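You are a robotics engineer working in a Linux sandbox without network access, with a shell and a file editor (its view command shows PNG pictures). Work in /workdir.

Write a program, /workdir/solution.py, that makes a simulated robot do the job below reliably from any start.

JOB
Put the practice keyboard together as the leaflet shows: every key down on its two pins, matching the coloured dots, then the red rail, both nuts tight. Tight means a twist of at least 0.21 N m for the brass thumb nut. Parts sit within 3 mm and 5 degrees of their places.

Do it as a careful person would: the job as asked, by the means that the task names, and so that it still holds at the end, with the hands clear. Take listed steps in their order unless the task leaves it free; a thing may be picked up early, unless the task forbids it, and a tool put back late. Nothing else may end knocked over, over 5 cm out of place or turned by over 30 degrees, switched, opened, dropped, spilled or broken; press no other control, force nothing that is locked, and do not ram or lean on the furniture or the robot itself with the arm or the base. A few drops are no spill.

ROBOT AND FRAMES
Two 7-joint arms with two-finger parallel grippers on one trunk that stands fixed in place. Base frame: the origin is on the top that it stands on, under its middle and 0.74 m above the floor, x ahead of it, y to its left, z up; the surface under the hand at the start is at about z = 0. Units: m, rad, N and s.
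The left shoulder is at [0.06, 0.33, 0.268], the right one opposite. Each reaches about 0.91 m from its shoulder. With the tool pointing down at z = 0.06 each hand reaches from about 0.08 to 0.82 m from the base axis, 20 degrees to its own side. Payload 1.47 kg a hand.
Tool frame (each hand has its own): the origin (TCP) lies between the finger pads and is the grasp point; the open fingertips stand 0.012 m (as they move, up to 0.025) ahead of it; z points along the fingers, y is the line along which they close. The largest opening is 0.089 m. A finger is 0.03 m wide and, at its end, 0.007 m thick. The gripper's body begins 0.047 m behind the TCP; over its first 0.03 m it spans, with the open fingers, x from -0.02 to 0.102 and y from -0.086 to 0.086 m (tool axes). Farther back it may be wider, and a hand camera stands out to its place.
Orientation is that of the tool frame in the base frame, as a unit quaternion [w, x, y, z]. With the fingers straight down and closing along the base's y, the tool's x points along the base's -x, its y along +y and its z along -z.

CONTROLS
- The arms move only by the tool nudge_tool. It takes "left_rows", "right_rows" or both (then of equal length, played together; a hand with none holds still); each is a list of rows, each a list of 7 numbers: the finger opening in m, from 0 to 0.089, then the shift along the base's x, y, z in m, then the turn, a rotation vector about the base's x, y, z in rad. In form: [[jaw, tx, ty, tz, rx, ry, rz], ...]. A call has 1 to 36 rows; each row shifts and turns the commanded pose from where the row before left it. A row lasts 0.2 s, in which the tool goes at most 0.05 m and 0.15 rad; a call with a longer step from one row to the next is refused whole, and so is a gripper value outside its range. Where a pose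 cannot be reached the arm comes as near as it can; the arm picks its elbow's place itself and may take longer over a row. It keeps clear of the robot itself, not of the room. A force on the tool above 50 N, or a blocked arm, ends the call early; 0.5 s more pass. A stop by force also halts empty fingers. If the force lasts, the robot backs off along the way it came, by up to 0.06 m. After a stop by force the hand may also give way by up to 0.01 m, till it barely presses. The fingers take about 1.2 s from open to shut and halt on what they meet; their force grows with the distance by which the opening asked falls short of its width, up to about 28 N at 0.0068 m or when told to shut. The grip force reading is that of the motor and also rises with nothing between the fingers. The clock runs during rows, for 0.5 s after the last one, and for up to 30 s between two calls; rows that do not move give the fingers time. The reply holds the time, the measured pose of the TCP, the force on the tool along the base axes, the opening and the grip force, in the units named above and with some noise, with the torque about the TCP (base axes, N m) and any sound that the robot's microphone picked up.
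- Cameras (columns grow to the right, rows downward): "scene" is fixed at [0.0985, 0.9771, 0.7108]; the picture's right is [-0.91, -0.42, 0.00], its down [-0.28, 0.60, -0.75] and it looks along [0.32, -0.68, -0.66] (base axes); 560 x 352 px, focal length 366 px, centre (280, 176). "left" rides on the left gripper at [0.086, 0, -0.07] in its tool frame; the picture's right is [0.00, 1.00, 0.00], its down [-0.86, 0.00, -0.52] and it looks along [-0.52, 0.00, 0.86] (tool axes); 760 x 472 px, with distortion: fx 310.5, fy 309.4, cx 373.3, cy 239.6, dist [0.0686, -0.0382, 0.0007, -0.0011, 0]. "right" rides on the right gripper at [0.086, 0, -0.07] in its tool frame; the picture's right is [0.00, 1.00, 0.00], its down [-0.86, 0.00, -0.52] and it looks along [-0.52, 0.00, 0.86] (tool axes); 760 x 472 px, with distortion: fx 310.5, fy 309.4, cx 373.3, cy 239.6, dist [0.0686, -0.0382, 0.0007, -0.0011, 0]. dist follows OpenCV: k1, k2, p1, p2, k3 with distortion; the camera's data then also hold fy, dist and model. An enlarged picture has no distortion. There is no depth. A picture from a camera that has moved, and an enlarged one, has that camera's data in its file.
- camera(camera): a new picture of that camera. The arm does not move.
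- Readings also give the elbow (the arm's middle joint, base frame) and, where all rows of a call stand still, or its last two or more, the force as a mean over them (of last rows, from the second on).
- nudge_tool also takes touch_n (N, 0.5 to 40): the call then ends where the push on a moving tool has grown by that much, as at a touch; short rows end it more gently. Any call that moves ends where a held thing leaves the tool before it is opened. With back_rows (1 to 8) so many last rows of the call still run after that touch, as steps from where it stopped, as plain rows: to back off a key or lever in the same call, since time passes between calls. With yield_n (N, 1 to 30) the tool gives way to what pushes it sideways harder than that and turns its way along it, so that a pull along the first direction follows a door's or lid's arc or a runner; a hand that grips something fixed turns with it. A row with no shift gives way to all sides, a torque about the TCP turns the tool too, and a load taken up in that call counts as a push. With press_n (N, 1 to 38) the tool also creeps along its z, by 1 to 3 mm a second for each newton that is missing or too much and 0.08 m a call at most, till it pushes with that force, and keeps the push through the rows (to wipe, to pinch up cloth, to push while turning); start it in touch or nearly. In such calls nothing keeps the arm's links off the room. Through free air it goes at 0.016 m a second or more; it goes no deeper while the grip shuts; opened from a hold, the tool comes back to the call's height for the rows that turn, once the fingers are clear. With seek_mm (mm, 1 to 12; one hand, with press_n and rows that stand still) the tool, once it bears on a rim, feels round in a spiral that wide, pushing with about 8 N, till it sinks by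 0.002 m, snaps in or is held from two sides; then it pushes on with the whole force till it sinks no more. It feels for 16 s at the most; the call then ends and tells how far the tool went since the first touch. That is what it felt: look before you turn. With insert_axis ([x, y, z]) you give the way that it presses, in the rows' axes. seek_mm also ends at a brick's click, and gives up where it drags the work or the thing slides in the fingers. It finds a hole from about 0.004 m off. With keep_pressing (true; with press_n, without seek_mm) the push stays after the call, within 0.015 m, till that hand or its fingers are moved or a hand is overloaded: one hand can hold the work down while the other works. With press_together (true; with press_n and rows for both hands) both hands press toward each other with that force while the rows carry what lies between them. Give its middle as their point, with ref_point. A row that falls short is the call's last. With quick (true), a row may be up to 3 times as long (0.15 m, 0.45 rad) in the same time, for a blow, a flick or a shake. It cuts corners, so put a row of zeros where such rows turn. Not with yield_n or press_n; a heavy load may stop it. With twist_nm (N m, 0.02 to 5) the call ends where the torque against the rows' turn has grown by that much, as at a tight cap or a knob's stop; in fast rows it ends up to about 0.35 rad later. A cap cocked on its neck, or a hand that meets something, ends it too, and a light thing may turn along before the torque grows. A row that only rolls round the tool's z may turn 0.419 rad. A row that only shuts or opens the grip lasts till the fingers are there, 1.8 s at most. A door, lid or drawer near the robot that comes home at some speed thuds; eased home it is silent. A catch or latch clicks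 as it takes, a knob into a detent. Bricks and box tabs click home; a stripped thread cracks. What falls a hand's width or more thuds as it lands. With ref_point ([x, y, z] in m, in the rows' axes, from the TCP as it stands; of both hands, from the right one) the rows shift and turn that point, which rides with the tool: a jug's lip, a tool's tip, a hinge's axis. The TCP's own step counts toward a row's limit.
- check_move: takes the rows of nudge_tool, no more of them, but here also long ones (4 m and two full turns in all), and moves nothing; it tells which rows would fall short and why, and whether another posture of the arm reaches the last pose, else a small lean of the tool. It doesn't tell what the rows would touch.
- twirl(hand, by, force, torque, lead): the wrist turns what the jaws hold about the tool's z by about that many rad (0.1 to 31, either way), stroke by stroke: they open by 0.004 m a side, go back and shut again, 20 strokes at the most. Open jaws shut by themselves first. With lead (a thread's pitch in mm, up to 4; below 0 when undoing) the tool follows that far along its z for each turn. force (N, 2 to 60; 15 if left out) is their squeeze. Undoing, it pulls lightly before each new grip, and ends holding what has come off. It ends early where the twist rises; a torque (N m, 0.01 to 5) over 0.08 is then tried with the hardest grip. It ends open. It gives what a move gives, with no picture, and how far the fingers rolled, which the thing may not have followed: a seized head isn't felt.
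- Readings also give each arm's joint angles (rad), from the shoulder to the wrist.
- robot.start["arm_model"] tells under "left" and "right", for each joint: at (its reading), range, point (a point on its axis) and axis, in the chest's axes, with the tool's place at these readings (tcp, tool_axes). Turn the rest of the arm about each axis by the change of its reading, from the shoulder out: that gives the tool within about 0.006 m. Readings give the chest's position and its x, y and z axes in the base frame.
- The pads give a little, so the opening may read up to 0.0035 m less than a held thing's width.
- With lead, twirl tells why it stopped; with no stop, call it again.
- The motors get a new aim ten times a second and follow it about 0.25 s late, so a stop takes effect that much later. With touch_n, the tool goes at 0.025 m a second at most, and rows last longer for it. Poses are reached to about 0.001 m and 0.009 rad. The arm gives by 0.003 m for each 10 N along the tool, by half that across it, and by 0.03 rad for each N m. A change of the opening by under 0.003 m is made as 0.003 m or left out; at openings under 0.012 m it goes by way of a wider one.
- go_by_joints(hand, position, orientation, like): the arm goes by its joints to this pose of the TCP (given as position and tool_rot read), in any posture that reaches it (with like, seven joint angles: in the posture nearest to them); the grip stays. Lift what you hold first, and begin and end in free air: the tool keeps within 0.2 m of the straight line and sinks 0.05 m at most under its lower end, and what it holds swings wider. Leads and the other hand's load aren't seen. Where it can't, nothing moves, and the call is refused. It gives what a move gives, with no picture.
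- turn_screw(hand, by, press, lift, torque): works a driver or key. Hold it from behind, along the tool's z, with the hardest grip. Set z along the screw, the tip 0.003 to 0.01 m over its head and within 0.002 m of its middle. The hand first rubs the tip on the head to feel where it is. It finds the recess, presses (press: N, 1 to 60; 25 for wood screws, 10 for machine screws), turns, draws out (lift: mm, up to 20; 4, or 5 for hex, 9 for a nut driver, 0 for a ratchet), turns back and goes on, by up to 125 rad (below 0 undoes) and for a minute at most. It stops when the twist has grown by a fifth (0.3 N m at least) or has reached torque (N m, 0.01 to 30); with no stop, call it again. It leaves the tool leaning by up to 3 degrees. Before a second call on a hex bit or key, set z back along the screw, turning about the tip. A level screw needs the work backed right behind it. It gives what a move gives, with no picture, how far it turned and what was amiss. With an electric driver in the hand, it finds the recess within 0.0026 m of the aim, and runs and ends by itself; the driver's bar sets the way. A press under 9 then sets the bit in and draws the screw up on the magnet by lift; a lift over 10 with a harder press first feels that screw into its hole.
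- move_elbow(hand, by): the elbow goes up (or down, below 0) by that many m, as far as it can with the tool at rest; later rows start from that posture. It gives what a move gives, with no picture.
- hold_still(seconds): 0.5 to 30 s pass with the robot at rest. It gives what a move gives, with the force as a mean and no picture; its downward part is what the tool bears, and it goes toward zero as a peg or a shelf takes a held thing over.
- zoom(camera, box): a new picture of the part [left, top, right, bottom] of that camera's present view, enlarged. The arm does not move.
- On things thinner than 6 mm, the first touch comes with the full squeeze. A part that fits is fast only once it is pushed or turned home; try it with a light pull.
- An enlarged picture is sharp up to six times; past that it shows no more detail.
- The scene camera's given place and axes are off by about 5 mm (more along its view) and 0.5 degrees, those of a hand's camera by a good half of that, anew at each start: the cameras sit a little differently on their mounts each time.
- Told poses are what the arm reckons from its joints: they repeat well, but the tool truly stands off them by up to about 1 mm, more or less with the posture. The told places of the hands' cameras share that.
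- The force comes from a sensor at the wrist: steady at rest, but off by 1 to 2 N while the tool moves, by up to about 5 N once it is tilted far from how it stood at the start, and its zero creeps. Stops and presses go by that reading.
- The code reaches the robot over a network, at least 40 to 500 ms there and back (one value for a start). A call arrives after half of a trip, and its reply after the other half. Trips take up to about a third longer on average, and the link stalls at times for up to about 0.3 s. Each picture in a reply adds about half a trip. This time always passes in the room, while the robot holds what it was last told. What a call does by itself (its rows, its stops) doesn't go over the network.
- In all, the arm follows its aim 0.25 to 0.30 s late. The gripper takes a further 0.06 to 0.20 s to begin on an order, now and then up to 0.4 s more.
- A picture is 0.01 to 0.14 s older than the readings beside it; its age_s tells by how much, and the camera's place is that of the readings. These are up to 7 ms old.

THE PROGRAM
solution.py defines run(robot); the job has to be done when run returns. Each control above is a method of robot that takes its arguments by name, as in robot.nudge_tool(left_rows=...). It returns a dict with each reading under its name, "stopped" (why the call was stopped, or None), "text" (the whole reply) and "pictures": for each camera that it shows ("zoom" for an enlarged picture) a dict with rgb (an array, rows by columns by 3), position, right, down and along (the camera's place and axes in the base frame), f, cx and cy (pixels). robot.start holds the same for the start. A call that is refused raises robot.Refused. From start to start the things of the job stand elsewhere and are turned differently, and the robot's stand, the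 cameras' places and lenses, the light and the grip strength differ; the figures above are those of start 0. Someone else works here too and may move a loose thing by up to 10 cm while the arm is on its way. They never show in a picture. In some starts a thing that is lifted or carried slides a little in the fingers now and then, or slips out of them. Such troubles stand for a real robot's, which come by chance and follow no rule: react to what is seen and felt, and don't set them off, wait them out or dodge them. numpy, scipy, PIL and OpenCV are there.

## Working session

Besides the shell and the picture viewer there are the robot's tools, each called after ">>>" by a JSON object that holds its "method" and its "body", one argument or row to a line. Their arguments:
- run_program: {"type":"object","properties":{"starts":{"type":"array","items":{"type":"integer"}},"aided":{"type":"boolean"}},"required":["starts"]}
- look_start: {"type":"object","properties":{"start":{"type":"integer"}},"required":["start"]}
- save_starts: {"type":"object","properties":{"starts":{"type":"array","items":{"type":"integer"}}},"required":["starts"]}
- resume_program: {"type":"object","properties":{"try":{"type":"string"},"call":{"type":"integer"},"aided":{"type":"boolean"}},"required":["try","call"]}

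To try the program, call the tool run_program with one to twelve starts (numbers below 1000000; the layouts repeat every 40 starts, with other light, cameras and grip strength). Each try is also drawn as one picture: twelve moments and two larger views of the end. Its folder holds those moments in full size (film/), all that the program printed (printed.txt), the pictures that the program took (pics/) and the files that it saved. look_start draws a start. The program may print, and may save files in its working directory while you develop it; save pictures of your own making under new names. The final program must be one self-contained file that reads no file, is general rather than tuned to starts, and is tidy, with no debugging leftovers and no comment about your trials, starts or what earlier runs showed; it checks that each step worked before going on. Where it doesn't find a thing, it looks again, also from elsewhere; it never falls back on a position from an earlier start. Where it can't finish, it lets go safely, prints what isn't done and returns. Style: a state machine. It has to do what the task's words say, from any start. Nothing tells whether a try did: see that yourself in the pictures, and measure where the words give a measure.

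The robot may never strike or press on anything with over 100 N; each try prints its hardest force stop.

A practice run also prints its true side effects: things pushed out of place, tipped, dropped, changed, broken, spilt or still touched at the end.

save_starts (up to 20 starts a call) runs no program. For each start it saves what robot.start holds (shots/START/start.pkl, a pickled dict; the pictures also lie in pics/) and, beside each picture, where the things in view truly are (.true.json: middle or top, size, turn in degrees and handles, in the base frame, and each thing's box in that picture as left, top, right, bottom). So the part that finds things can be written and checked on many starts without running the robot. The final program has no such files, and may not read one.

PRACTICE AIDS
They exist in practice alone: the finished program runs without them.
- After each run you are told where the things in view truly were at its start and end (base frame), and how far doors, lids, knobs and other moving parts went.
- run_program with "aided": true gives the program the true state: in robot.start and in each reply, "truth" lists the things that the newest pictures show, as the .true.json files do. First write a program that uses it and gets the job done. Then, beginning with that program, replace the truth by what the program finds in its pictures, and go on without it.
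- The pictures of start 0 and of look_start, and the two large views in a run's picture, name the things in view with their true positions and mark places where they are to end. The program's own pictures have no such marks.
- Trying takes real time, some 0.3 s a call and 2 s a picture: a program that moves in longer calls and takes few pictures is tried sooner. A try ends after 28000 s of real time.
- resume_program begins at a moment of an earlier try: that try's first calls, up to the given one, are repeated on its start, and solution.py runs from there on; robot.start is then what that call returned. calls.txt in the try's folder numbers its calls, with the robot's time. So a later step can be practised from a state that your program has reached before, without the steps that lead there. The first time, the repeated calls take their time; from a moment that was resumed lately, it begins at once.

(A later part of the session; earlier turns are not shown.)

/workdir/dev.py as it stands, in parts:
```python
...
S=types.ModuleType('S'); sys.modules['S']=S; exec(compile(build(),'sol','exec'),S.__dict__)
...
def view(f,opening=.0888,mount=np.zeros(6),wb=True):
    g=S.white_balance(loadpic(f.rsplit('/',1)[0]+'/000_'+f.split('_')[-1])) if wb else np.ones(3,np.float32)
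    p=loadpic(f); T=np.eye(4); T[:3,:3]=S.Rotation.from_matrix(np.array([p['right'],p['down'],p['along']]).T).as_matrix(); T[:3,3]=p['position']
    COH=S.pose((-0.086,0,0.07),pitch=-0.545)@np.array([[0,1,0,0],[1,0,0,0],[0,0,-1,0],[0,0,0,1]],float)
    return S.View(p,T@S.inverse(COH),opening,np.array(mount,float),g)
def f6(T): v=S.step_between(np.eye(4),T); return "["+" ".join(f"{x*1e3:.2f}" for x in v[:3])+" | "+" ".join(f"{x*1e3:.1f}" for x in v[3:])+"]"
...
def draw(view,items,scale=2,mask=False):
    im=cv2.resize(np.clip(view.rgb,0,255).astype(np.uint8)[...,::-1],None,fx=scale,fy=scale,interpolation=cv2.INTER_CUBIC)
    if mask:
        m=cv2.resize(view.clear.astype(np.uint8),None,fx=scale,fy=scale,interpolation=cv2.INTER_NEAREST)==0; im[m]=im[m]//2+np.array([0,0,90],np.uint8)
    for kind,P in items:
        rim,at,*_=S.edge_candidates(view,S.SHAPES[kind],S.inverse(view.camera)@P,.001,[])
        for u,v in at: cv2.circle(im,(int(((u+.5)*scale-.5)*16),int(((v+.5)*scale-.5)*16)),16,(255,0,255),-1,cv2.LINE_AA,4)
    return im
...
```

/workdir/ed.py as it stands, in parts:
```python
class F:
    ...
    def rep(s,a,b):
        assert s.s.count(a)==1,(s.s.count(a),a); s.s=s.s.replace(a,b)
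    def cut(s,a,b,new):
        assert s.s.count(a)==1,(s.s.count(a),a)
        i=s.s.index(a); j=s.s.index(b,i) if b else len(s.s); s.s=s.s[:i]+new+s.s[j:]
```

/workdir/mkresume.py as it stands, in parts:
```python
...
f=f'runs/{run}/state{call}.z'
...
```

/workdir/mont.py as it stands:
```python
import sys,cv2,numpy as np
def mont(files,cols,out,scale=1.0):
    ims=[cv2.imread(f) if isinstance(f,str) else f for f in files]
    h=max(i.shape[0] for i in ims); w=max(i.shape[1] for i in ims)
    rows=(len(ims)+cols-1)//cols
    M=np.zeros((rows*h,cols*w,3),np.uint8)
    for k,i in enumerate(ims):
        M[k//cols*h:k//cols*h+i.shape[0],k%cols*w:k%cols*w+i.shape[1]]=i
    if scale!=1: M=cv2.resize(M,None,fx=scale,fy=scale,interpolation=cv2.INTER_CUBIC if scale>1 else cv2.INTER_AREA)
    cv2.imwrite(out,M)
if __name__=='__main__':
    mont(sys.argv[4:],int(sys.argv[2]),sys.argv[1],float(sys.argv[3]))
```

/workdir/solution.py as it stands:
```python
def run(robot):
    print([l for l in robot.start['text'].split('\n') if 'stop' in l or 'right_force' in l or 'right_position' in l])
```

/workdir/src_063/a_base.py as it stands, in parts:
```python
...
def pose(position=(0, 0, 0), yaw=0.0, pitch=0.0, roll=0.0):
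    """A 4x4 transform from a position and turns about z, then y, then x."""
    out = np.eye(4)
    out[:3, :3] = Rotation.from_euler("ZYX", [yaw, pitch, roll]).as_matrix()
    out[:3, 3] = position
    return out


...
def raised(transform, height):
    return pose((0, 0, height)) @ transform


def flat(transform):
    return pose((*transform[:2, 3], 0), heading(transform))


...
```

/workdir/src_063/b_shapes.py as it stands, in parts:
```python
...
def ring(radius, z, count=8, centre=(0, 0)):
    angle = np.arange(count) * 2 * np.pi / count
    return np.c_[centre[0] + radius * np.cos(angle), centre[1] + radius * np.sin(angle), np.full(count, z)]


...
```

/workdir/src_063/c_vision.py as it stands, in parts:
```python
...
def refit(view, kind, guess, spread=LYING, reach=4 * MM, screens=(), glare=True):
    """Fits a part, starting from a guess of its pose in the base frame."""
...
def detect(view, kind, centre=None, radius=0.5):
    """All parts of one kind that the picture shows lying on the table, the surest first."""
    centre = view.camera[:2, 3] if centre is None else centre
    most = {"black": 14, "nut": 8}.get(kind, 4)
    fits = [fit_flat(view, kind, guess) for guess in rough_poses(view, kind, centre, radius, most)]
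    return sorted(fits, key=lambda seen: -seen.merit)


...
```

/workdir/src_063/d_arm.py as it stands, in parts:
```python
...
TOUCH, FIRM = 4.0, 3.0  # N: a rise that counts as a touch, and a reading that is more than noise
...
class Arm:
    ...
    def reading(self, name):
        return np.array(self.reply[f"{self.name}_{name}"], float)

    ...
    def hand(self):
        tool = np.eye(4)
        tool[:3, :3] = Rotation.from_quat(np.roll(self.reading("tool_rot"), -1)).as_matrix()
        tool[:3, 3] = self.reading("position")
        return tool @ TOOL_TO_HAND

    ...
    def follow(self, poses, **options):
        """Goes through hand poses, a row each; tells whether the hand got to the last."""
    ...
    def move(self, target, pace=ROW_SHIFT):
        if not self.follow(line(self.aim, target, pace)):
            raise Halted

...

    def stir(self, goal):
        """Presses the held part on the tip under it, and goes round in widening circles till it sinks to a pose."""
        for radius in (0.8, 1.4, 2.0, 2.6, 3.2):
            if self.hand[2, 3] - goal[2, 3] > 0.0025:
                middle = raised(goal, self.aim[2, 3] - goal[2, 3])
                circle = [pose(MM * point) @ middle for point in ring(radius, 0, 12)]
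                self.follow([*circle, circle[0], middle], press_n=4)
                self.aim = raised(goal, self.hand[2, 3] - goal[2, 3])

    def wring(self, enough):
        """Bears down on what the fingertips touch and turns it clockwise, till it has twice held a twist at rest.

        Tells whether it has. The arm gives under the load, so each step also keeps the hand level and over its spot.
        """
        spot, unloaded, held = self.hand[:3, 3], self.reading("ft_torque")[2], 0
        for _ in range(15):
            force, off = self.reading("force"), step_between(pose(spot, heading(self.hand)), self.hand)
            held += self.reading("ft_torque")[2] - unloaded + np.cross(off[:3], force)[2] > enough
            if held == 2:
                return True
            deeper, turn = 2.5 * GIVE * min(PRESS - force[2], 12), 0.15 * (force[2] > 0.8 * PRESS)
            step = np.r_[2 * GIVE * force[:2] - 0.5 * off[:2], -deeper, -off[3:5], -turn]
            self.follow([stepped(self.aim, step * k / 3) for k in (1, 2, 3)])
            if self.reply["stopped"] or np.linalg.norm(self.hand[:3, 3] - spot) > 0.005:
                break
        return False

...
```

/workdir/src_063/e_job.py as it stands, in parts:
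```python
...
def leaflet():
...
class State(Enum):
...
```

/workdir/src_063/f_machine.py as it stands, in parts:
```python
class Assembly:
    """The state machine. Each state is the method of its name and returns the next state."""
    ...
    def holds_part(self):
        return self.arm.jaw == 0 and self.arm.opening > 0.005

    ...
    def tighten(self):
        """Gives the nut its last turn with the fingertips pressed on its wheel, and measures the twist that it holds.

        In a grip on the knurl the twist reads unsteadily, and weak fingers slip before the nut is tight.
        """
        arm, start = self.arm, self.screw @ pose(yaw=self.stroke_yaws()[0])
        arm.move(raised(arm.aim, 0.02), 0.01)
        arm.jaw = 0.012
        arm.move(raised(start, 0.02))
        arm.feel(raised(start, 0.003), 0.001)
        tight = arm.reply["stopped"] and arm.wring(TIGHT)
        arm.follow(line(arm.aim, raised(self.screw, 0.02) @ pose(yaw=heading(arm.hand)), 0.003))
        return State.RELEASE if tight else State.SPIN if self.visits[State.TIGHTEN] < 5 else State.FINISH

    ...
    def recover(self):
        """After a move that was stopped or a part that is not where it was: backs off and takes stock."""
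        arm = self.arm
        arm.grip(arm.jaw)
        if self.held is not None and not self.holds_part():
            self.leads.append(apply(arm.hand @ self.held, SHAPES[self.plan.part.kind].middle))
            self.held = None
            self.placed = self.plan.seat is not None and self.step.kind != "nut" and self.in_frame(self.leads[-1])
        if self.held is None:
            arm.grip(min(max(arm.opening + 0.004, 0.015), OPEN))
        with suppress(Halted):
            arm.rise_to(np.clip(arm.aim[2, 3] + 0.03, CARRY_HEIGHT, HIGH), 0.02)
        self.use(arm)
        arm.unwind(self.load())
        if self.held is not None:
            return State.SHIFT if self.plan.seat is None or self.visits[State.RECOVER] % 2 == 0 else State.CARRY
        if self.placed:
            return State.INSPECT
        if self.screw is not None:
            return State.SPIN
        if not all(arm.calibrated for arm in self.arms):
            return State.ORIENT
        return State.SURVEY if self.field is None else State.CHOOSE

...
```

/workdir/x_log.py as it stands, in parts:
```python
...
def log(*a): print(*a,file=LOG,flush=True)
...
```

```bash
cd /workdir && python3 - <<'E'
import cv2
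from mont import mont
mont([cv2.imread(f'runs/063_start162/pics/{n}_left.png') for n in (285,288,295,298)],2,'v/a.png',.8)
E
grep -n "    def grasp" -A42 src/f_machine.py
```

```text
479:    def grasp(self):
480-        """Grips the part. One that is missed more than once is looked for afresh."""
481-        arm, plan = self.arm, self.plan
482-        arm.unwind()
483-        self.failed.append(plan.hand)
484-        holding = self.close_on_part() and arm.opening > 0.008
485-        as_planned = abs(arm.opening - plan.grasp.width) < 0.004
486-        if not holding or not (as_planned or plan.part.astray):
487-            arm.grip(max(arm.opening + 0.004 * (arm.jaw == 0), plan.opening))
488-            arm.withdraw()
489-            if plan.part.astray or len(self.failed) > 1:
490-                self.lose(plan.part)
491-            return State.CHOOSE
492-        self.failed.pop()
493-        self.loose.remove(plan.part)
494-        self.held = inverse(plan.grasp.hand)
495-        if plan.seat is not None:
496-            return State.CARRY
497-        return State.HANDOVER if plan.grasp.quarter and as_planned else State.SHIFT
498-
499-    def close_on_part(self):
500-        """Goes down to the part, checks its place once more if it is to be fitted, and shuts the fingers."""
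501-        arm, plan = self.arm, self.plan
502-        arm.jaw = plan.opening
503-        arm.travel(approach(plan.hand))
504-        if arm.feel(backed(plan.hand, HOVER)) > NEAR_ENOUGH:
505-            return False
506-        if plan.seat is not None:
507-            view = arm.look()
508-            if plan.part.kind == "nut" and upturned_nut([view], flat(plan.part.pose)):
509-                plan.part.astray = True
510-                return False
511-            seen = refit(view, plan.part.kind, flat(plan.part.pose), reach=3 * MM)
512-            if seen.share < 0.5 or seen.colour < 0.2 or seen.ends < 0.4 or apart(seen.pose, plan.part.pose) > 0.004:
513-                return False
514-            plan.part.pose = flat(seen.pose)
515-        if arm.feel(plan.hand) > NEAR_ENOUGH:
516-            return False
517-        arm.grip(0)
518-        return True
519-
520-    def handover(self):
521-        """Rights a toppled part by a quarter turn: held out aslant, it passes to the other hand by its next face."""
```

View /workdir/v/a.png

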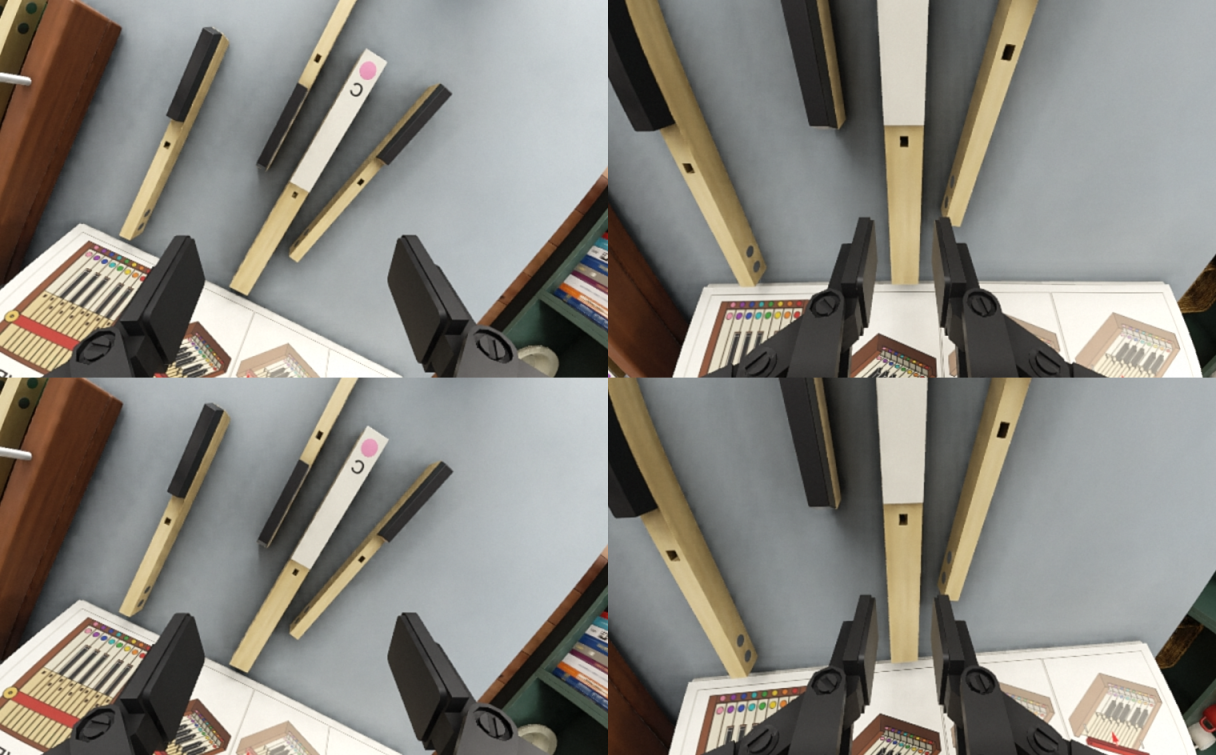

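>>> {"method": "resume_program", "body": {
  "try": "063_start162",
  "call": 250,
  "aided": true
}}

```text
start 162: the program ran to its end; ended at 450 s after 0 calls; force stops 1, the hardest at 50 N; side effects: kb top c is still touched; picture: runs/067_start162/film.png
truly, at the start (base frame, m): key frame middle [0.488, -0.014, 0.042], turned 87.0 degrees; white c key middle [0.346, -0.305, 0.011], turned -90.0 degrees; white d key middle [0.366, 0.228, 0.011], turned -88.0 degrees; white e key middle [0.37, -0.171, 0.011], turned -89.0 degrees; white f key middle [0.55, -0.397, 0.011], turned 84.0 degrees; white g key middle [0.386, 0.14, 0.011], turned -87.0 degrees; white a key middle [0.372, -0.245, 0.011], turned -90.0 degrees; white b key middle [0.197, 0.443, 0.011], turned -96.0 degrees; white top c key middle [0.39, 0.315, 0.011], turned -90.0 degrees; black key middle [0.416, 0.187, 0.017], turned -90.0 degrees; black key middle [0.283, 0.272, 0.017], turned 91.0 degrees; black key middle [0.355, 0.366, 0.017], turned -99.0 degrees; black key middle [0.415, -0.207, 0.017], turned -90.0 degrees; black key middle [0.415, -0.341, 0.017], turned -90.0 degrees; key stop rail middle [0.116, 0.059, 0.007], turned 73.0 degrees; brass thumb nut middle [0.295, -0.112, 0.008], turned -121.0 degrees
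truly, at the end (base frame, m): key frame middle [0.488, -0.014, 0.042], turned 87.0 degrees; white c key middle [0.478, -0.095, 0.042], turned 87.0 degrees; white d key middle [0.48, -0.072, 0.042], turned 87.0 degrees; white e key middle [0.481, -0.048, 0.042], turned 87.0 degrees; white f key middle [0.482, -0.025, 0.042], turned 87.0 degrees; white g key middle [0.483, -0.001, 0.042], turned 87.0 degrees; white a key middle [0.484, 0.022, 0.042], turned 87.0 degrees; white b key middle [0.486, 0.046, 0.042], turned 87.0 degrees; white top c key middle [0.39, 0.315, 0.011], turned -90.0 degrees; black key middle [0.416, 0.187, 0.017], turned -90.0 degrees; black key middle [0.283, 0.272, 0.017], turned 91.0 degrees; black key middle [0.355, 0.366, 0.017], turned -99.0 degrees; black key middle [0.415, -0.207, 0.017], turned -90.0 degrees; black key middle [0.415, -0.341, 0.017], turned -90.0 degrees; key stop rail middle [0.116, 0.059, 0.007], turned 73.0 degrees; brass thumb nut middle [0.295, -0.112, 0.008], turned -121.0 degrees
['right_position: [0.2503, -0.6199, 0.3695]', 'right_force: [0.5, 0.4, 0.5]', 'stops so far: 1, the hardest at 50 N', 'stopped in row 9 (left hand): the force on the tool passed its limit at 50 N (the readings are from after the stop); the commanded pose is now the measured one']
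```

```bash
cd /workdir && grep -v "~ check" runs/064_start162/log.txt | grep -A9 "^locate.*top C" | cut -c1-200 | head -12; cat > t21.py <<'E'
import dev,cv2,pickle,zlib,numpy as np,sys
from dev import S
from mont import mont
st=pickle.loads(zlib.decompress(open(f'runs/064_start162/state443.z','rb').read()))
print(S.WHITE_WIDTH,[k for k in S.SHAPES])
kind=S.leaflet()[7].kind
ims=[]
for n in (285,288,295,298):
    v=dev.view(f'runs/063_start162/pics/{n}_left.png',.03,st['mount']['left'])
    print(n,'hand',dev.f6(v.hand))
    if n in(285,295): s=S.detect(v,kind,np.array([.39,.315]),.15)[0]; g=s.pose
    else: s=S.refit(v,kind,S.flat(g),reach=3e-3)
    print('   ',dev.f6(s.pose),s.share,s.ends,s.count)
    ims.append(dev.draw(v,[(kind,s.pose)],2)[0:750,500:1100])
mont(ims,4,'v/a.png',.8)
E
python3 t21.py; grep -n "def best_plan" -A62 src/f_machine.py | grep -n -i "open\|clear\|room"; grep -n "^def \|^class " src/e_job.py
```

```text
locate call 247 t 435.2 white key top C left elbow z 0.539 [ 0.3  0.3  0.6  2.  -0.7  0.7  1.2]
    p76 detect top C [398.8 315.5 -0.1 | 0 -0 -3] 0.99 144 0.97
    plan top C left cost 0.63 open 0.0293 w 0.0223 along 0.038 roll 0 q 0 left 0  [437. 315.  37.] [-0. -0.  0.] 
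grasp call 249 t 442.3 white key top C left elbow z 0.5651 [-0.  -0.1 -0.   2.3  0.1  1.2 -2.7]
    p77 fit top C [-0.3 0.4 -0.0 | 0 0 2] sh 0.97 e 0.79 n 92 col 0.68
    F [-0.4  0.   0.6] [ 0.03  0.14 -0.04] w 0.0221 held [0.0 0.0 0.0 | 0 0 0]  CARRY
carry call 254 t 455.8 white key top C left elbow z 0.5131 [ 1.7 -0.5 -1.8  2.5 -0.9  0.7 -2.4]
    p78 search top C [1.8 -1.1 -0.3 | 0 2 -1] sh 0.79 e 1.00 n 73 col 0.59
    p78 search dots [0.2 0.2 0.0 | 0 0 1] sh 0.92 e 0.94 n 72 col 0.00
    p78 fit frame [-0.0 0.1 -0.0 | 0 0 1] sh 0.71 e 0.64 n 105 col 0.00
[12.9, 12.9, 12.9, 12.23, 12.23, 12.23, 12.23, 22.3] ['C', 'D', 'E', 'F', 'G', 'A', 'B', 'top C', 'black', 'rail', 'nut', 'upturned', 'frame', 'dots']
285 hand [397.29 317.81 166.09 | -79.8 305.0 514.4]
    [398.96 315.49 -0.13 | 0.0 -0.6 -2.6] 0.9734513274336283 1.0 113
288 hand [436.19 316.37 85.57 | 2.0 1.5 -2.0]
    [398.43 316.11 -0.02 | 0.0 0.1 -1.0] 0.9782608695652174 0.8571428571428571 92
295 hand [398.85 317.82 165.89 | -79.0 308.9 519.6]
    [399.01 316.00 -0.10 | 0.0 -0.5 -2.3] 0.9912280701754386 1.0 114
298 hand [436.14 310.73 85.41 | 97.4 2.4 -2.2]
    [398.60 316.23 -0.02 | 0.0 0.3 -1.1] 0.9782608695652174 0.8571428571428571 92
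2:221-        """The cheapest plan that an arm can carry out; that arm is given the room for it."""
12:231-            plan.arm.jaw = plan.opening
20:239-        """A pose on the table for the held part, with room round it and in easy reach of the hand that holds it so."""
22:241-        room = ndimage.distance_transform_edt(np.pad(free, 1))[1:-1, 1:-1] * CELL
23:242-        room = np.minimum(room, ndimage.distance_transform_edt(~self.clutter()) * CELL / 3)
31:250-            least = ndimage.map_coordinates(room, [under[..., 0], under[..., 1]], order=0).min(1)
6:class Step:
14:def leaflet():
25:def fitting_places(kind):
36:def moving_places(kind):
43:class Grasp:
53:def side_grasp(kind, along, quarter=0, yaw=0.0, pitch=0.0):
64:def turning_grasps(nut):
86:def pushes(part, others):
101:def gripper_clearance(hand, opening, points):
115:class Plan:
160:def alike(a, b):
165:def believable(seen):
169:def upturned_nut(views, guess):
179:def confirm_standing(views, part):
192:def on_cells(points):
200:def key_release(step, held):
215:def descent(goal, height, snags, radius, lean=0.0):
232:class State(Enum):
```

```bash
cd /workdir && grep -v "~ check" runs/064_start174/log.txt | grep -B6 -A14 "was blocked" | cut -c1-420; grep -l "was blocked" runs/0[45]*/log.txt runs/06*/log.txt; grep -h "was blocked" runs/0[45]*/log.txt runs/06*/log.txt | cut -c1-260; sed -n 214,294p src/d_arm.py
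```

```text
    p113 fit frame [0.0 -0.0 0.0 | -0 0 -0] sh 0.94 e 0.96 n 108 col 0.94
    p113 fit rail [-0.4 0.2 -2.0 | 1 1 -0] sh 0.80 e 0.20 n 124 col 0.21
    off [0.37 0.21] -2.2 -1.9 CHOOSE
choose call 389 t 652.4 red rail left elbow z 0.5621 [ 0.7 -0.3  0.1  2.7  0.5  0.6 -1.1]
    plan nut left cost 0.51 open 0.0394 w 0.0274 along 0.000 roll 0 q 0 left 0  [  85. -143.   30.] [ 0. -0.  0.] 
locate call 390 t 652.4 thumb nut 1 left elbow z 0.5621 [ 0.7 -0.3  0.1  2.7  0.5  0.6 -1.1]
      ! 391 nudge_tool stopped in row 23 (left hand): the arm was blocked (arm near the other arm) ['left hand out of reach, approached as far as the arm can: row 23 (row 23: the arm would meet the other arm; short by 0.048 m and 0.017 rad)'] [ 0.12 -0.15  0.21]
    p114 detect nut [85.1 -143.5 0.0 | 0 -0 -0] 0.98 44 0.96 ; [116.8 48.4 -0.0 | -0 -0 0] 0.95 44 0.98
    plan nut left cost 0.51 open 0.0394 w 0.0274 along 0.000 roll 0 q 0 left 0  [  85. -143.   30.] [-0. -0.  0.] 
grasp call 393 t 661.3 thumb nut 1 left elbow z 0.557 [ 0.9  0.1  0.6  2.  -0.2  1.1 -1.5]
      ~ miss left [5.3 1.2 -1.1 | 6 0 8] [ 0.1 -0.1 -0.1]
recover call 394 t 664.6 thumb nut 1 left elbow z 0.5549 [ 0.9  0.1  0.6  2.1 -0.1  0.9 -1.6]
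choose call 397 t 667.8 thumb nut 1 left elbow z 0.558 [ 0.9  0.1  0.7  2.1 -0.   1.  -1.6]
    plan nut left cost 0.53 open 0.0394 w 0.0274 along 0.000 roll 0 q 0 left 0  [  85. -143.   30.] [135.   0.  -0.] 
locate call 398 t 667.8 thumb nut 1 left elbow z 0.558 [ 0.9  0.1  0.7  2.1 -0.   1.  -1.6]
    p115 detect nut [84.0 -143.5 -0.0 | 0 -0 0] 0.98 44 0.98 ; [116.4 48.1 -0.0 | -0 0 -0] 0.95 44 0.98
    plan nut left cost 0.55 open 0.0394 w 0.0274 along 0.000 roll 0 q 0 left 0  [  84. -143.   30.] [-180.    0.   -0.] 
grasp call 403 t 678.5 thumb nut 1 left elbow z 0.5578 [ 1.1  0.1  0.4  2.1 -0.2  1.   1.8]
    p116 fit nut [0.2 0.1 -0.0 | 0 -0 0] sh 0.93 e 1.00 n 44 col 0.96
    F [ 0.4 -0.3  0.4] [0.01 0.08 0.03] w 0.0277 held [0.0 0.0 0.0 | 0 0 0]  CARRY
carry call 408 t 690.9 thumb nut 1 left elbow z 0.5229 [ 1.2  0.4  0.3  2.2 -0.2  0.6  1.7]
runs/042_start68/log.txt
runs/047_start134/log.txt
runs/064_start174/log.txt
      ! 19 nudge_tool stopped in row 28 (left hand): the arm was blocked (arm near the other arm) [] [0.12 0.16 0.3 ]
      ! 44 nudge_tool stopped in row 4 (left hand): the arm was blocked (arm near the other arm) ['right hand out of reach, approached as far as the arm can: row 3 (row 3: the arm would meet the other arm; short by 0.017 m and 0.0 rad)', 'the left upper arm le
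      ! 87 nudge_tool stopped in row 4 (left hand): the arm was blocked (arm near the other arm) [] [0.12 0.22 0.24]
      ! 403 nudge_tool stopped in row 27 (left hand): the arm was blocked (arm near the other arm) ['left hand out of reach, approached as far as the arm can: row 27 (row 27: the arm would meet the other arm; short by 0.031 m and 0.035 rad)'] [ 0.11 -0.14  0.2
      ! 391 nudge_tool stopped in row 23 (left hand): the arm was blocked (arm near the other arm) ['left hand out of reach, approached as far as the arm can: row 23 (row 23: the arm would meet the other arm; short by 0.048 m and 0.017 rad)'] [ 0.12 -0.15  0.2

    def too_far(self, hand):
        x, y, z = apply(inverse(hand), (*self.shoulder, self.shoulder_height))
        return np.hypot(np.hypot(x, y) - WRIST_OFFSET, z - WRIST_HEIGHT) > ARM_LENGTH

    def drawn_in(self, hand):
        """A hand pose, brought as much nearer to the shoulder as the arm's length demands."""
        inward = pose((*0.004 * unit(self.shoulder - hand[:2, 3]), 0))
        for _ in range(100):
            if not self.too_far(hand):
                break
            hand = inward @ hand
        return hand

    def intrusion(self, hand, body=HAND_OUTLINE, far=1.0, berth=0.0):
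        """How deep the hand comes beyond `far` along x, or into the room kept round the posts and the other arm."""
        points, radii = apply(hand, body), POST_RADIUS + berth * (self.posts[:, 1] * self.side < -0.1)
        into_post = (radii - np.linalg.norm(points[:, None, :2] - self.posts, axis=-1)).max(-1)
        beyond = (points[:, 0] - far) * (points[:, 2] < 0.3)
        return max((into_post * (points[:, 2] < 0.42)).max(), beyond.max(), 0)

    def lookout(self, place, yaw, back, height):
        """A hand pose from which the camera looks at a place on the table, as near to the wish as the room allows."""
        def candidate(turn, farther):
            tilt = 0.54 - np.arctan2(back + farther, height)
            hand = pose((*place[:2], 0), yaw + turn) @ camera_over((-back - farther, 0, height), 0, tilt)
            reach, _, wrist = self.polar(hand)[:3]
            awkward = self.intrusion(hand, far=FAR_LIMIT + 0.02, berth=0.045) + max(0.24 - reach, 0)
            awkward += apart(hand, self.drawn_in(hand)) + 0.02 * (wrist < 0.1 or wrist > 5.4)
            return 0.06 * abs(turn) + abs(farther) + 10 * awkward, hand

        options = itertools.product(np.arange(-6, 6) * np.pi / 6, (0, 0.06, 0.12, 0.18))
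        return min((candidate(*option) for option in options), key=lambda entry: entry[0])[1]

    def sweep(self, corners):
        """Hand poses, a row apart, through corners given in polar form."""
        poses = []
        for a, b in zip(corners, corners[1:]):
            reach, bearing, wrist, height, pitch, roll = b - a
            way = np.linalg.norm([reach, bearing * max(a[0], b[0]), height])
            turn = np.linalg.norm([bearing + self.side * wrist, abs(pitch) + abs(roll)])
            count = int(max(way / ROW_SHIFT, turn / ROW_TURN, abs(wrist) / (1.5 * ROW_TURN))) + 1
            poses += [self.from_polar(a + (b - a) * k / count) for k in range(1, count + 1)]
        return poses

    def route(self, target, load=()):
        """A way to a pose that keeps the hand and its load off the robot and the far side of the table."""
        target = self.drawn_in(target)
        start, end = self.polar(self.aim), self.polar(target)
        by_joint = self.reading("joint angles")[6] + np.pi - 0.2
        start[2] = by_joint + wrap(start[2] - by_joint)
        routes = [self.sweep([start, end])]
        for x, y in itertools.product((0.26, 0.32, 0.38), np.linspace(self.aim[1, 3], target[1, 3], 4)):
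            turning = []
            for hand, corner in ((self.aim, start), (target, end)):
                there = self.polar(pose((x, y, max(start[3], end[3])), heading(hand)))
                there[2] = np.clip(corner[2] + wrap(there[2] - corner[2]), LEAST_WRIST, LEAST_WRIST + 2 * np.pi)
                turning.append(there)
            if 0.22 < turning[0][0] < 0.66:
                routes.append(self.sweep([start, *turning, end]))
        body = np.vstack([HAND_OUTLINE, np.reshape(load, (-1, 3))])
        far = max(FAR_LIMIT, apply(self.aim, body)[:, 0].max(), apply(target, body)[:, 0].max())
        return min(routes, key=lambda way: len(way) + 1e5 * sum(self.intrusion(at, body, far, 0.02) ** 2 for at in way))

    def travel(self, target, load=()):
        if not self.follow(self.route(target, load)):
            raise Halted

    def bring(self, target, load):
        """Travels with a load, and does so again from the usual posture if the joints end near their stops."""
        self.travel(target, load)
        if self.wound_up(2.1):
            self.unwind(load)
            self.travel(target, load)

    def can_reach(self, target, lift=0.13):
        """Whether the arm gets down to a pose along the fingers, and from there straight up."""
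        way = self.route(approach(target))
        way = way[(len(way) - 1) % 3::3] + [backed(target, HOVER), target, raised(target, lift)]
        reply = self.robot.check_move(**{f"{self.name}_rows": self.rows(way[-MOST_ROWS:])})
        return "every row is in reach" in reply
```

```bash
cd /workdir && python3 - <<'E'
from ed import F
with F('src/d_arm.py') as f:
    f.cut('    def stir(self, goal):','    def wring(self, enough):','''    def stir(self, goal):
        """Presses the held part on the tip under it, and goes round in widening circles till it sinks to a pose.

        If the tip has caught the part and pulls it aside, the circles begin anew round that spot.
        """
        radius = 0.8
        for _ in range(5):
            if self.hand[2, 3] - goal[2, 3] < 0.0035:
                break
            middle = raised(goal, self.aim[2, 3] - goal[2, 3])
            circle = [pose(MM * point) @ middle for point in ring(radius, 0, 12)]
            self.follow([*circle, circle[0], middle], press_n=4)
            self.aim, radius = raised(goal, self.hand[2, 3] - goal[2, 3]), radius + 0.6
            if np.linalg.norm(self.reading("force")[:2]) > 2 * FIRM:
                goal, radius = pose((self.hand - self.aim)[:3, 3]) @ goal, 0.4

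''')
with F('src/f_machine.py') as f:
    f.rep("return State.RELEASE if tight else State.SPIN if self.visits[State.TIGHTEN] < 5 else State.FINISH","return State.RELEASE if tight else State.SPIN")
    f.rep("""        if self.held is not None and not self.holds_part():
            self.leads""","""        if self.held is not None and not self.holds_part():
            print(f"While fitting {self.step.name}, a part has slipped out of the {arm.name} hand.")
            self.leads""")
E
sed -n 126,150p src/d_arm.py; cat mkresume.py; cat ed.py
```

```text
        self.follow(way[:-6][1::2] + way[-6:], touch_n=force)
        return np.linalg.norm(self.hand[:3, 3] - target[:3, 3])

    def stir(self, goal):
        """Presses the held part on the tip under it, and goes round in widening circles till it sinks to a pose.

        If the tip has caught the part and pulls it aside, the circles begin anew round that spot.
        """
        radius = 0.8
        for _ in range(5):
            if self.hand[2, 3] - goal[2, 3] < 0.0035:
                break
            middle = raised(goal, self.aim[2, 3] - goal[2, 3])
            circle = [pose(MM * point) @ middle for point in ring(radius, 0, 12)]
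            self.follow([*circle, circle[0], middle], press_n=4)
            self.aim, radius = raised(goal, self.hand[2, 3] - goal[2, 3]), radius + 0.6
            if np.linalg.norm(self.reading("force")[:2]) > 2 * FIRM:
                goal, radius = pose((self.hand - self.aim)[:3, 3]) @ goal, 0.4

    def wring(self, enough):
        """Bears down on what the fingertips touch and turns it clockwise, till it has twice held a twist at rest.

        Tells whether it has. The arm gives under the load, so each step also keeps the hand level and over its spot.
        """
        spot, unloaded, held = self.hand[:3, 3], self.reading("ft_torque")[2], 0
"""python3 mkresume.py RUN CALL [extra.py] : solution.py that goes on from a saved state"""
import sys,pickle,zlib,base64,os,subprocess,numpy as np
run,call=sys.argv[1:3]; st=int(run.split('start')[1])%40
f=f'runs/{run}/state{call}.z'
if os.path.exists(f): H=pickle.loads(zlib.decompress(open(f,'rb').read()))
else:
    H=pickle.load(open(f'runs/{run}/hunt{call}.pkl','rb')); F=H['foreign']; field=np.zeros_like(F); field[:104,50:290]=True
    H=dict(loose=[(k,p,.9,.9,100,.9,a) for k,p,a in H['loose']],frame=H['frame'],leads=[H['lead']],fit=H['fit'],foreign=F,viewed=np.ones_like(F),bare=~F,field=field,unfound={},arm='right',mount=H['mount'])
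s0=pickle.load(open(f'shots/{st}/start.pkl','rb')); H['model']={k:s0[k] for k in('arm_model','chest position')}
blob=base64.b64encode(zlib.compress(pickle.dumps(H))).decode()
open('x_tmp.py','w').write(open('x_log.py').read()+(open(sys.argv[3]).read() if len(sys.argv)>3 else '')+f'''
import pickle,zlib,base64
def run(robot):
    H=pickle.loads(zlib.decompress(base64.b64decode("{blob}")))
    r=Counting(robot); r.start=dict(robot.hold_still(seconds=.5),**H['model']); CUR.append(r); A=Assembly(r); CUR.append(A); t=time.time()
    A.frame,A.leads,A.foreign,A.viewed,A.bare,A.field,A.unfound=H['frame'],H['leads'],H['foreign'],H['viewed'],H['bare'],H['field'],Counter(H['unfound'])
    A.foreign=A.foreign&~within(TABLE_CELLS[..., :2], (0, -0.35), (0.25, 0.35))
    A.loose=[Sighting(*x) for x in H['loose']]
    for s,f in zip(A.steps,H['fit']): s.fitted=f
    for a in A.arms:
        a.mount_error,a.calibrated=H['mount'][a.name],True
        if a.name==H['arm']: A.arm=a
    first=[1]; o=A.orient
    A.orient=lambda: State.CHOOSE if first and first.pop() else o()
    A.run()
    print('fitted',sum(s.fitted for s in A.steps),{{k[:4]:v for k,v in Counter(SEQ).items()}},f'real {{time.time()-t:.0f}} cpu {{time.process_time():.0f}}')
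''')
subprocess.run(['python3','dev.py','x_tmp.py'])
class F:
    def __init__(s,p): s.p='/workdir/'+p; s.s=open(s.p).read()
    def __enter__(s): return s
    def __exit__(s,t,*a):
        if t is None: open(s.p,'w').write(s.s)
    def rep(s,a,b):
        assert s.s.count(a)==1,(s.s.count(a),a); s.s=s.s.replace(a,b)
    def cut(s,a,b,new):
        assert s.s.count(a)==1,(s.s.count(a),a)
        i=s.s.index(a); j=s.s.index(b,i) if b else len(s.s); s.s=s.s[:i]+new+s.s[j:]
```

```bash
cd /workdir && grep "^choose.*red rail" runs/064_start175/log.txt | cut -c1-60; cat > x_stir.py <<'E'

_lower=Assembly.lower; CASES=[(2,0,0),(0,2.5,0),(-2.5,0,0),(0,-3,0),(2.5,2.5,0),(-2,-2,-3),(0,2.5,-3),(2.5,0,-3),(0,0,-3.5),(0,-2.5,-3.5),(-3.5,1,0),(0,3.5,1)]
def lower(self):
    if not CASES: raise SystemExit
    d=CASES.pop(0); F=self.frame; self.frame=pose(MM*np.array(d))@F
    log('CASE',d); out=_lower(self); self.frame=F
    if out is State.SPIN: self.screw=None; self.arm.move(raised(self.arm.aim,.02),.005)
    self.visits.clear()
    return State.FINISH if not CASES else State.CARRY if out is not State.RECOVER else out
Assembly.lower=lower
E
C=$(grep "^choose.*red rail" runs/064_start175/log.txt | tail -1 | cut -d' ' -f3); python3 mkresume.py 064_start175 $C x_stir.py; echo $C
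```

```text
choose call 386 t 693.2 red rail left elbow z 0.5551 [ 0.8 -
386
```

>>> {"method": "resume_program", "body": {
  "try": "064_start175",
  "call": 386,
  "aided": true
}}

```text
start 175: the program ran to its end; ended at 968 s after 156 calls; force stops 0; side effects: none; picture: runs/068_start175/film.png
truly, at the start (base frame, m): key frame middle [0.448, 0.134, 0.042], turned -91.0 degrees; white c key middle [0.361, -0.145, 0.011], turned -90.0 degrees; white d key middle [0.313, 0.382, 0.011], turned -91.0 degrees; white e key middle [0.387, -0.014, 0.011], turned -88.0 degrees; white f key middle [0.471, -0.258, 0.011], turned -90.0 degrees; white g key middle [0.392, 0.297, 0.011], turned -91.0 degrees; white a key middle [0.357, -0.093, 0.011], turned -91.0 degrees; white b key middle [0.371, 0.554, 0.011], turned -88.0 degrees; white top c key middle [0.381, 0.497, 0.011], turned -84.0 degrees; black key middle [0.422, 0.342, 0.017], turned -90.0 degrees; black key middle [0.4, 0.437, 0.017], turned -84.0 degrees; black key middle [0.366, 0.638, 0.017], turned -100.0 degrees; black key middle [0.416, -0.057, 0.017], turned -90.0 degrees; black key middle [0.483, -0.19, 0.017], turned -86.0 degrees; key stop rail middle [0.255, 0.145, 0.007], turned -88.0 degrees; brass thumb nut middle [0.165, 0.104, 0.008], turned 39.0 degrees
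truly, at the end (base frame, m): key frame middle [0.441, 0.139, 0.042], turned -88.0 degrees; white c key middle [0.444, 0.221, 0.042], turned -88.0 degrees; white d key middle [0.445, 0.198, 0.042], turned -88.0 degrees; white e key middle [0.446, 0.174, 0.042], turned -88.0 degrees; white f key middle [0.446, 0.151, 0.042], turned -88.0 degrees; white g key middle [0.447, 0.127, 0.042], turned -88.0 degrees; white a key middle [0.447, 0.104, 0.042], turned -88.0 degrees; white b key middle [0.447, 0.081, 0.042], turned -88.0 degrees; white top c key middle [0.449, 0.057, 0.042], turned -88.0 degrees; black key middle [0.469, 0.213, 0.048], turned -88.0 degrees; black key middle [0.47, 0.184, 0.048], turned -89.0 degrees; black key middle [0.473, 0.117, 0.048], turned -88.0 degrees; black key middle [0.473, 0.143, 0.048], turned -88.0 degrees; black key middle [0.474, 0.09, 0.048], turned -88.0 degrees; key stop rail middle [0.521, 0.142, 0.064], turned -88.0 degrees; brass thumb nut middle [0.431, 0.297, 0.008], turned 55.0 degrees
Not done: thumb nut 1
Not done: thumb nut 2
fitted 14 {'choo': 1, 'loca': 1, 'gras': 1, 'carr': 12, 'lowe': 12, 'reco': 1, 'fini': 1, 'shif': 1} real 492 cpu 11
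```

```bash
cd /workdir; d=$(ls -d runs/0* | tail -1); echo $d; grep -E "CASE|stir|short|search dots|held thing|passed" $d/log.txt | sed 's/F \[.*held/held/; s/ sh 0.*//; s/ sh 1.*//' | cut -c1-110 | sed 's/  */ /g'
```

```text
runs/068_start175
 p7 search dots [0.0 0.1 -0.1 | 0 -0 -0]
CASE (2, 0, 0)
 ~ stir [0.1 0.5 0.1 | 7 -6 0] [-4.5 1.1 2.7]
 ~ stir [0.1 0.6 -0.2 | 7 -6 0] [-5. 0.8 3.2]
 ~ stir [-0.3 1.7 -5.2 | 10 -3 -3] [-4.6 0.4 0. ]
 held [0.9 0.7 0.3 | -0 -10 -0] short -0.1 SPIN
 p10 search dots [0.1 -0.1 0.1 | -0 0 -2]
CASE (0, 2.5, 0)
 held [0.7 0.7 -0.0 | 0 -6 -0] short -0.4 SPIN
 p13 search dots [-1.1 0.8 0.1 | 0 0 8]
CASE (-2.5, 0, 0)
 ~ stir [0.1 -0.4 -0.1 | 1 2 1] [-2.1 0.4 3.9]
 ~ stir [0.9 -1.8 -6.0 | -6 1 4] [1.5 1.8 4.6]
 held [0.7 0.7 0.0 | 0 -2 -0] short -0.4 SPIN
 p16 search dots [-1.1 0.5 -0.2 | 0 -0 9]
CASE (0, -3, 0)
 ~ stir [-0.1 -0.6 -0.1 | -2 -1 6] [-0.3 0.7 2.9]
 ~ stir [-0.2 -1.2 -0.3 | -3 1 6] [ 0.7 -0.6 2.2]
 ~ stir [3.4 0.3 -5.7 | 4 -6 9] [-1.5 4.4 1.3]
 held [1.1 0.7 -0.1 | 0 -10 -0] short -0.2 SPIN
 p19 search dots [-0.2 0.4 -0.0 | 0 -0 3]
CASE (2.5, 2.5, 0)
 ~ stir [0.2 -0.9 -0.1 | -1 5 0] [ 0.9 -1.3 2.3]
 ~ stir [0.3 -0.7 0.0 | -1 5 0] [ 0.8 -1.3 2.4]
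 ~ stir [0.1 -1.2 0.0 | -1 5 0] [ 1.2 -1.3 2.2]
 ~ stir [-0.2 -1.2 -0.1 | 0 4 0] [ 1.6 -0.9 2.7]
 ~ stir [-2.7 2.3 -6.3 | 12 6 -6] [-3. -5. -1.5]
 held [0.8 1.3 0.5 | 0 -11 -0] short -0.1 SPIN
 p22 search dots [-0.7 0.5 -0.0 | 0 -0 4]
CASE (-2, -2, -3)
 ~ stir [0.1 -0.4 -0.1 | -11 2 -2] [ 0.7 -0.5 2.6]
 ~ stir [0.3 -0.8 0.0 | -13 2 -2] [ 1. -0.8 2.5]
 ~ stir [3.2 -1.0 -6.0 | -11 -3 -4] [1. 3.9 1.6]
 held [0.9 1.3 -0.1 | 0 -7 -0] short 2.6 SPIN
 p25 search dots [-1.2 0.4 0.1 | 0 0 7]
CASE (0, 2.5, -3)
 held [0.9 1.5 -0.3 | 0 1 -0] short 2.4 SPIN
 p28 search dots [-0.5 0.9 -0.1 | 0 -0 8]
CASE (2.5, 0, -3)
 ~ stir [-0.4 -1.6 -0.2 | 1 -0 0] [-0.1 0.1 3. ]
 ~ stir [-0.5 -1.8 -0.0 | -1 1 0] [ 0.6 -0.9 2.5]
 ~ stir [-1.2 -1.6 0.0 | 1 8 0] [ 1.2 -1.7 2.3]
 ~ stir [-0.1 1.7 -6.1 | 15 2 0] [-4.4 0.2 0.5]
 held [0.9 2.0 -0.0 | 0 -10 -0] short 2.7 SPIN
 p31 search dots [-0.1 -0.0 -0.1 | 0 -0 -1]
CASE (0, 0, -3.5)
 held [1.0 2.3 -0.1 | 0 -6 -0] short 3.7 SPIN
 p34 search dots [-1.5 0.8 0.2 | 0 0 11]
CASE (0, -2.5, -3.5)
 ~ stir [0.0 -0.5 0.0 | -0 5 -3] [ 0.7 -0.7 2.1]
 ~ stir [0.0 -1.1 0.0 | -0 5 -3] [ 0.8 -0.5 2. ]
 ~ stir [1.9 -0.5 -1.1 | 5 -1 1] [-0.8 3.5 2.5]
 ~ stir [3.0 -0.1 -5.0 | 5 -1 2] [-1.1 4.8 1.5]
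 held [0.8 2.7 -0.1 | 0 -9 -0] short 2.9 SPIN
 p37 search dots [-0.6 -0.1 -0.0 | 0 -0 2]
CASE (-3.5, 1, 0)
 ~ stir [-0.3 -0.7 0.0 | 6 -1 6] [-1.9 0.3 3.8]
 ~ stir [-0.4 -1.2 0.1 | 0 -1 6] [ 0.8 -0.4 2.4]
 ~ stir [-0.2 -3.1 -3.3 | -4 1 7] [6.5 0. 0.5]
 held [1.1 2.7 -0.1 | 0 -12 -0] short 2.2 SPIN
 p40 search dots [0.1 0.0 0.0 | -0 0 1]
CASE (0, 3.5, 1)
 ~ stir [-0.2 -1.0 0.0 | -5 1 -1] [ 0.6 -0.4 2.1]
 ~ stir [-0.6 -1.3 0.0 | -5 1 -1] [ 0.6 -0.6 2.1]
 ~ stir [-2.4 -0.1 -6.1 | 3 1 -3] [-2.2 -3.6 3.8]
 held [0.6 2.5 -0.5 | 0 -11 -0] short -2.0 SPIN
```

```bash
cd /workdir
awk 'length>120' src/*.py; cp -r src src_068; python3 dev.py x_log.py
```

```text
(no output)
```

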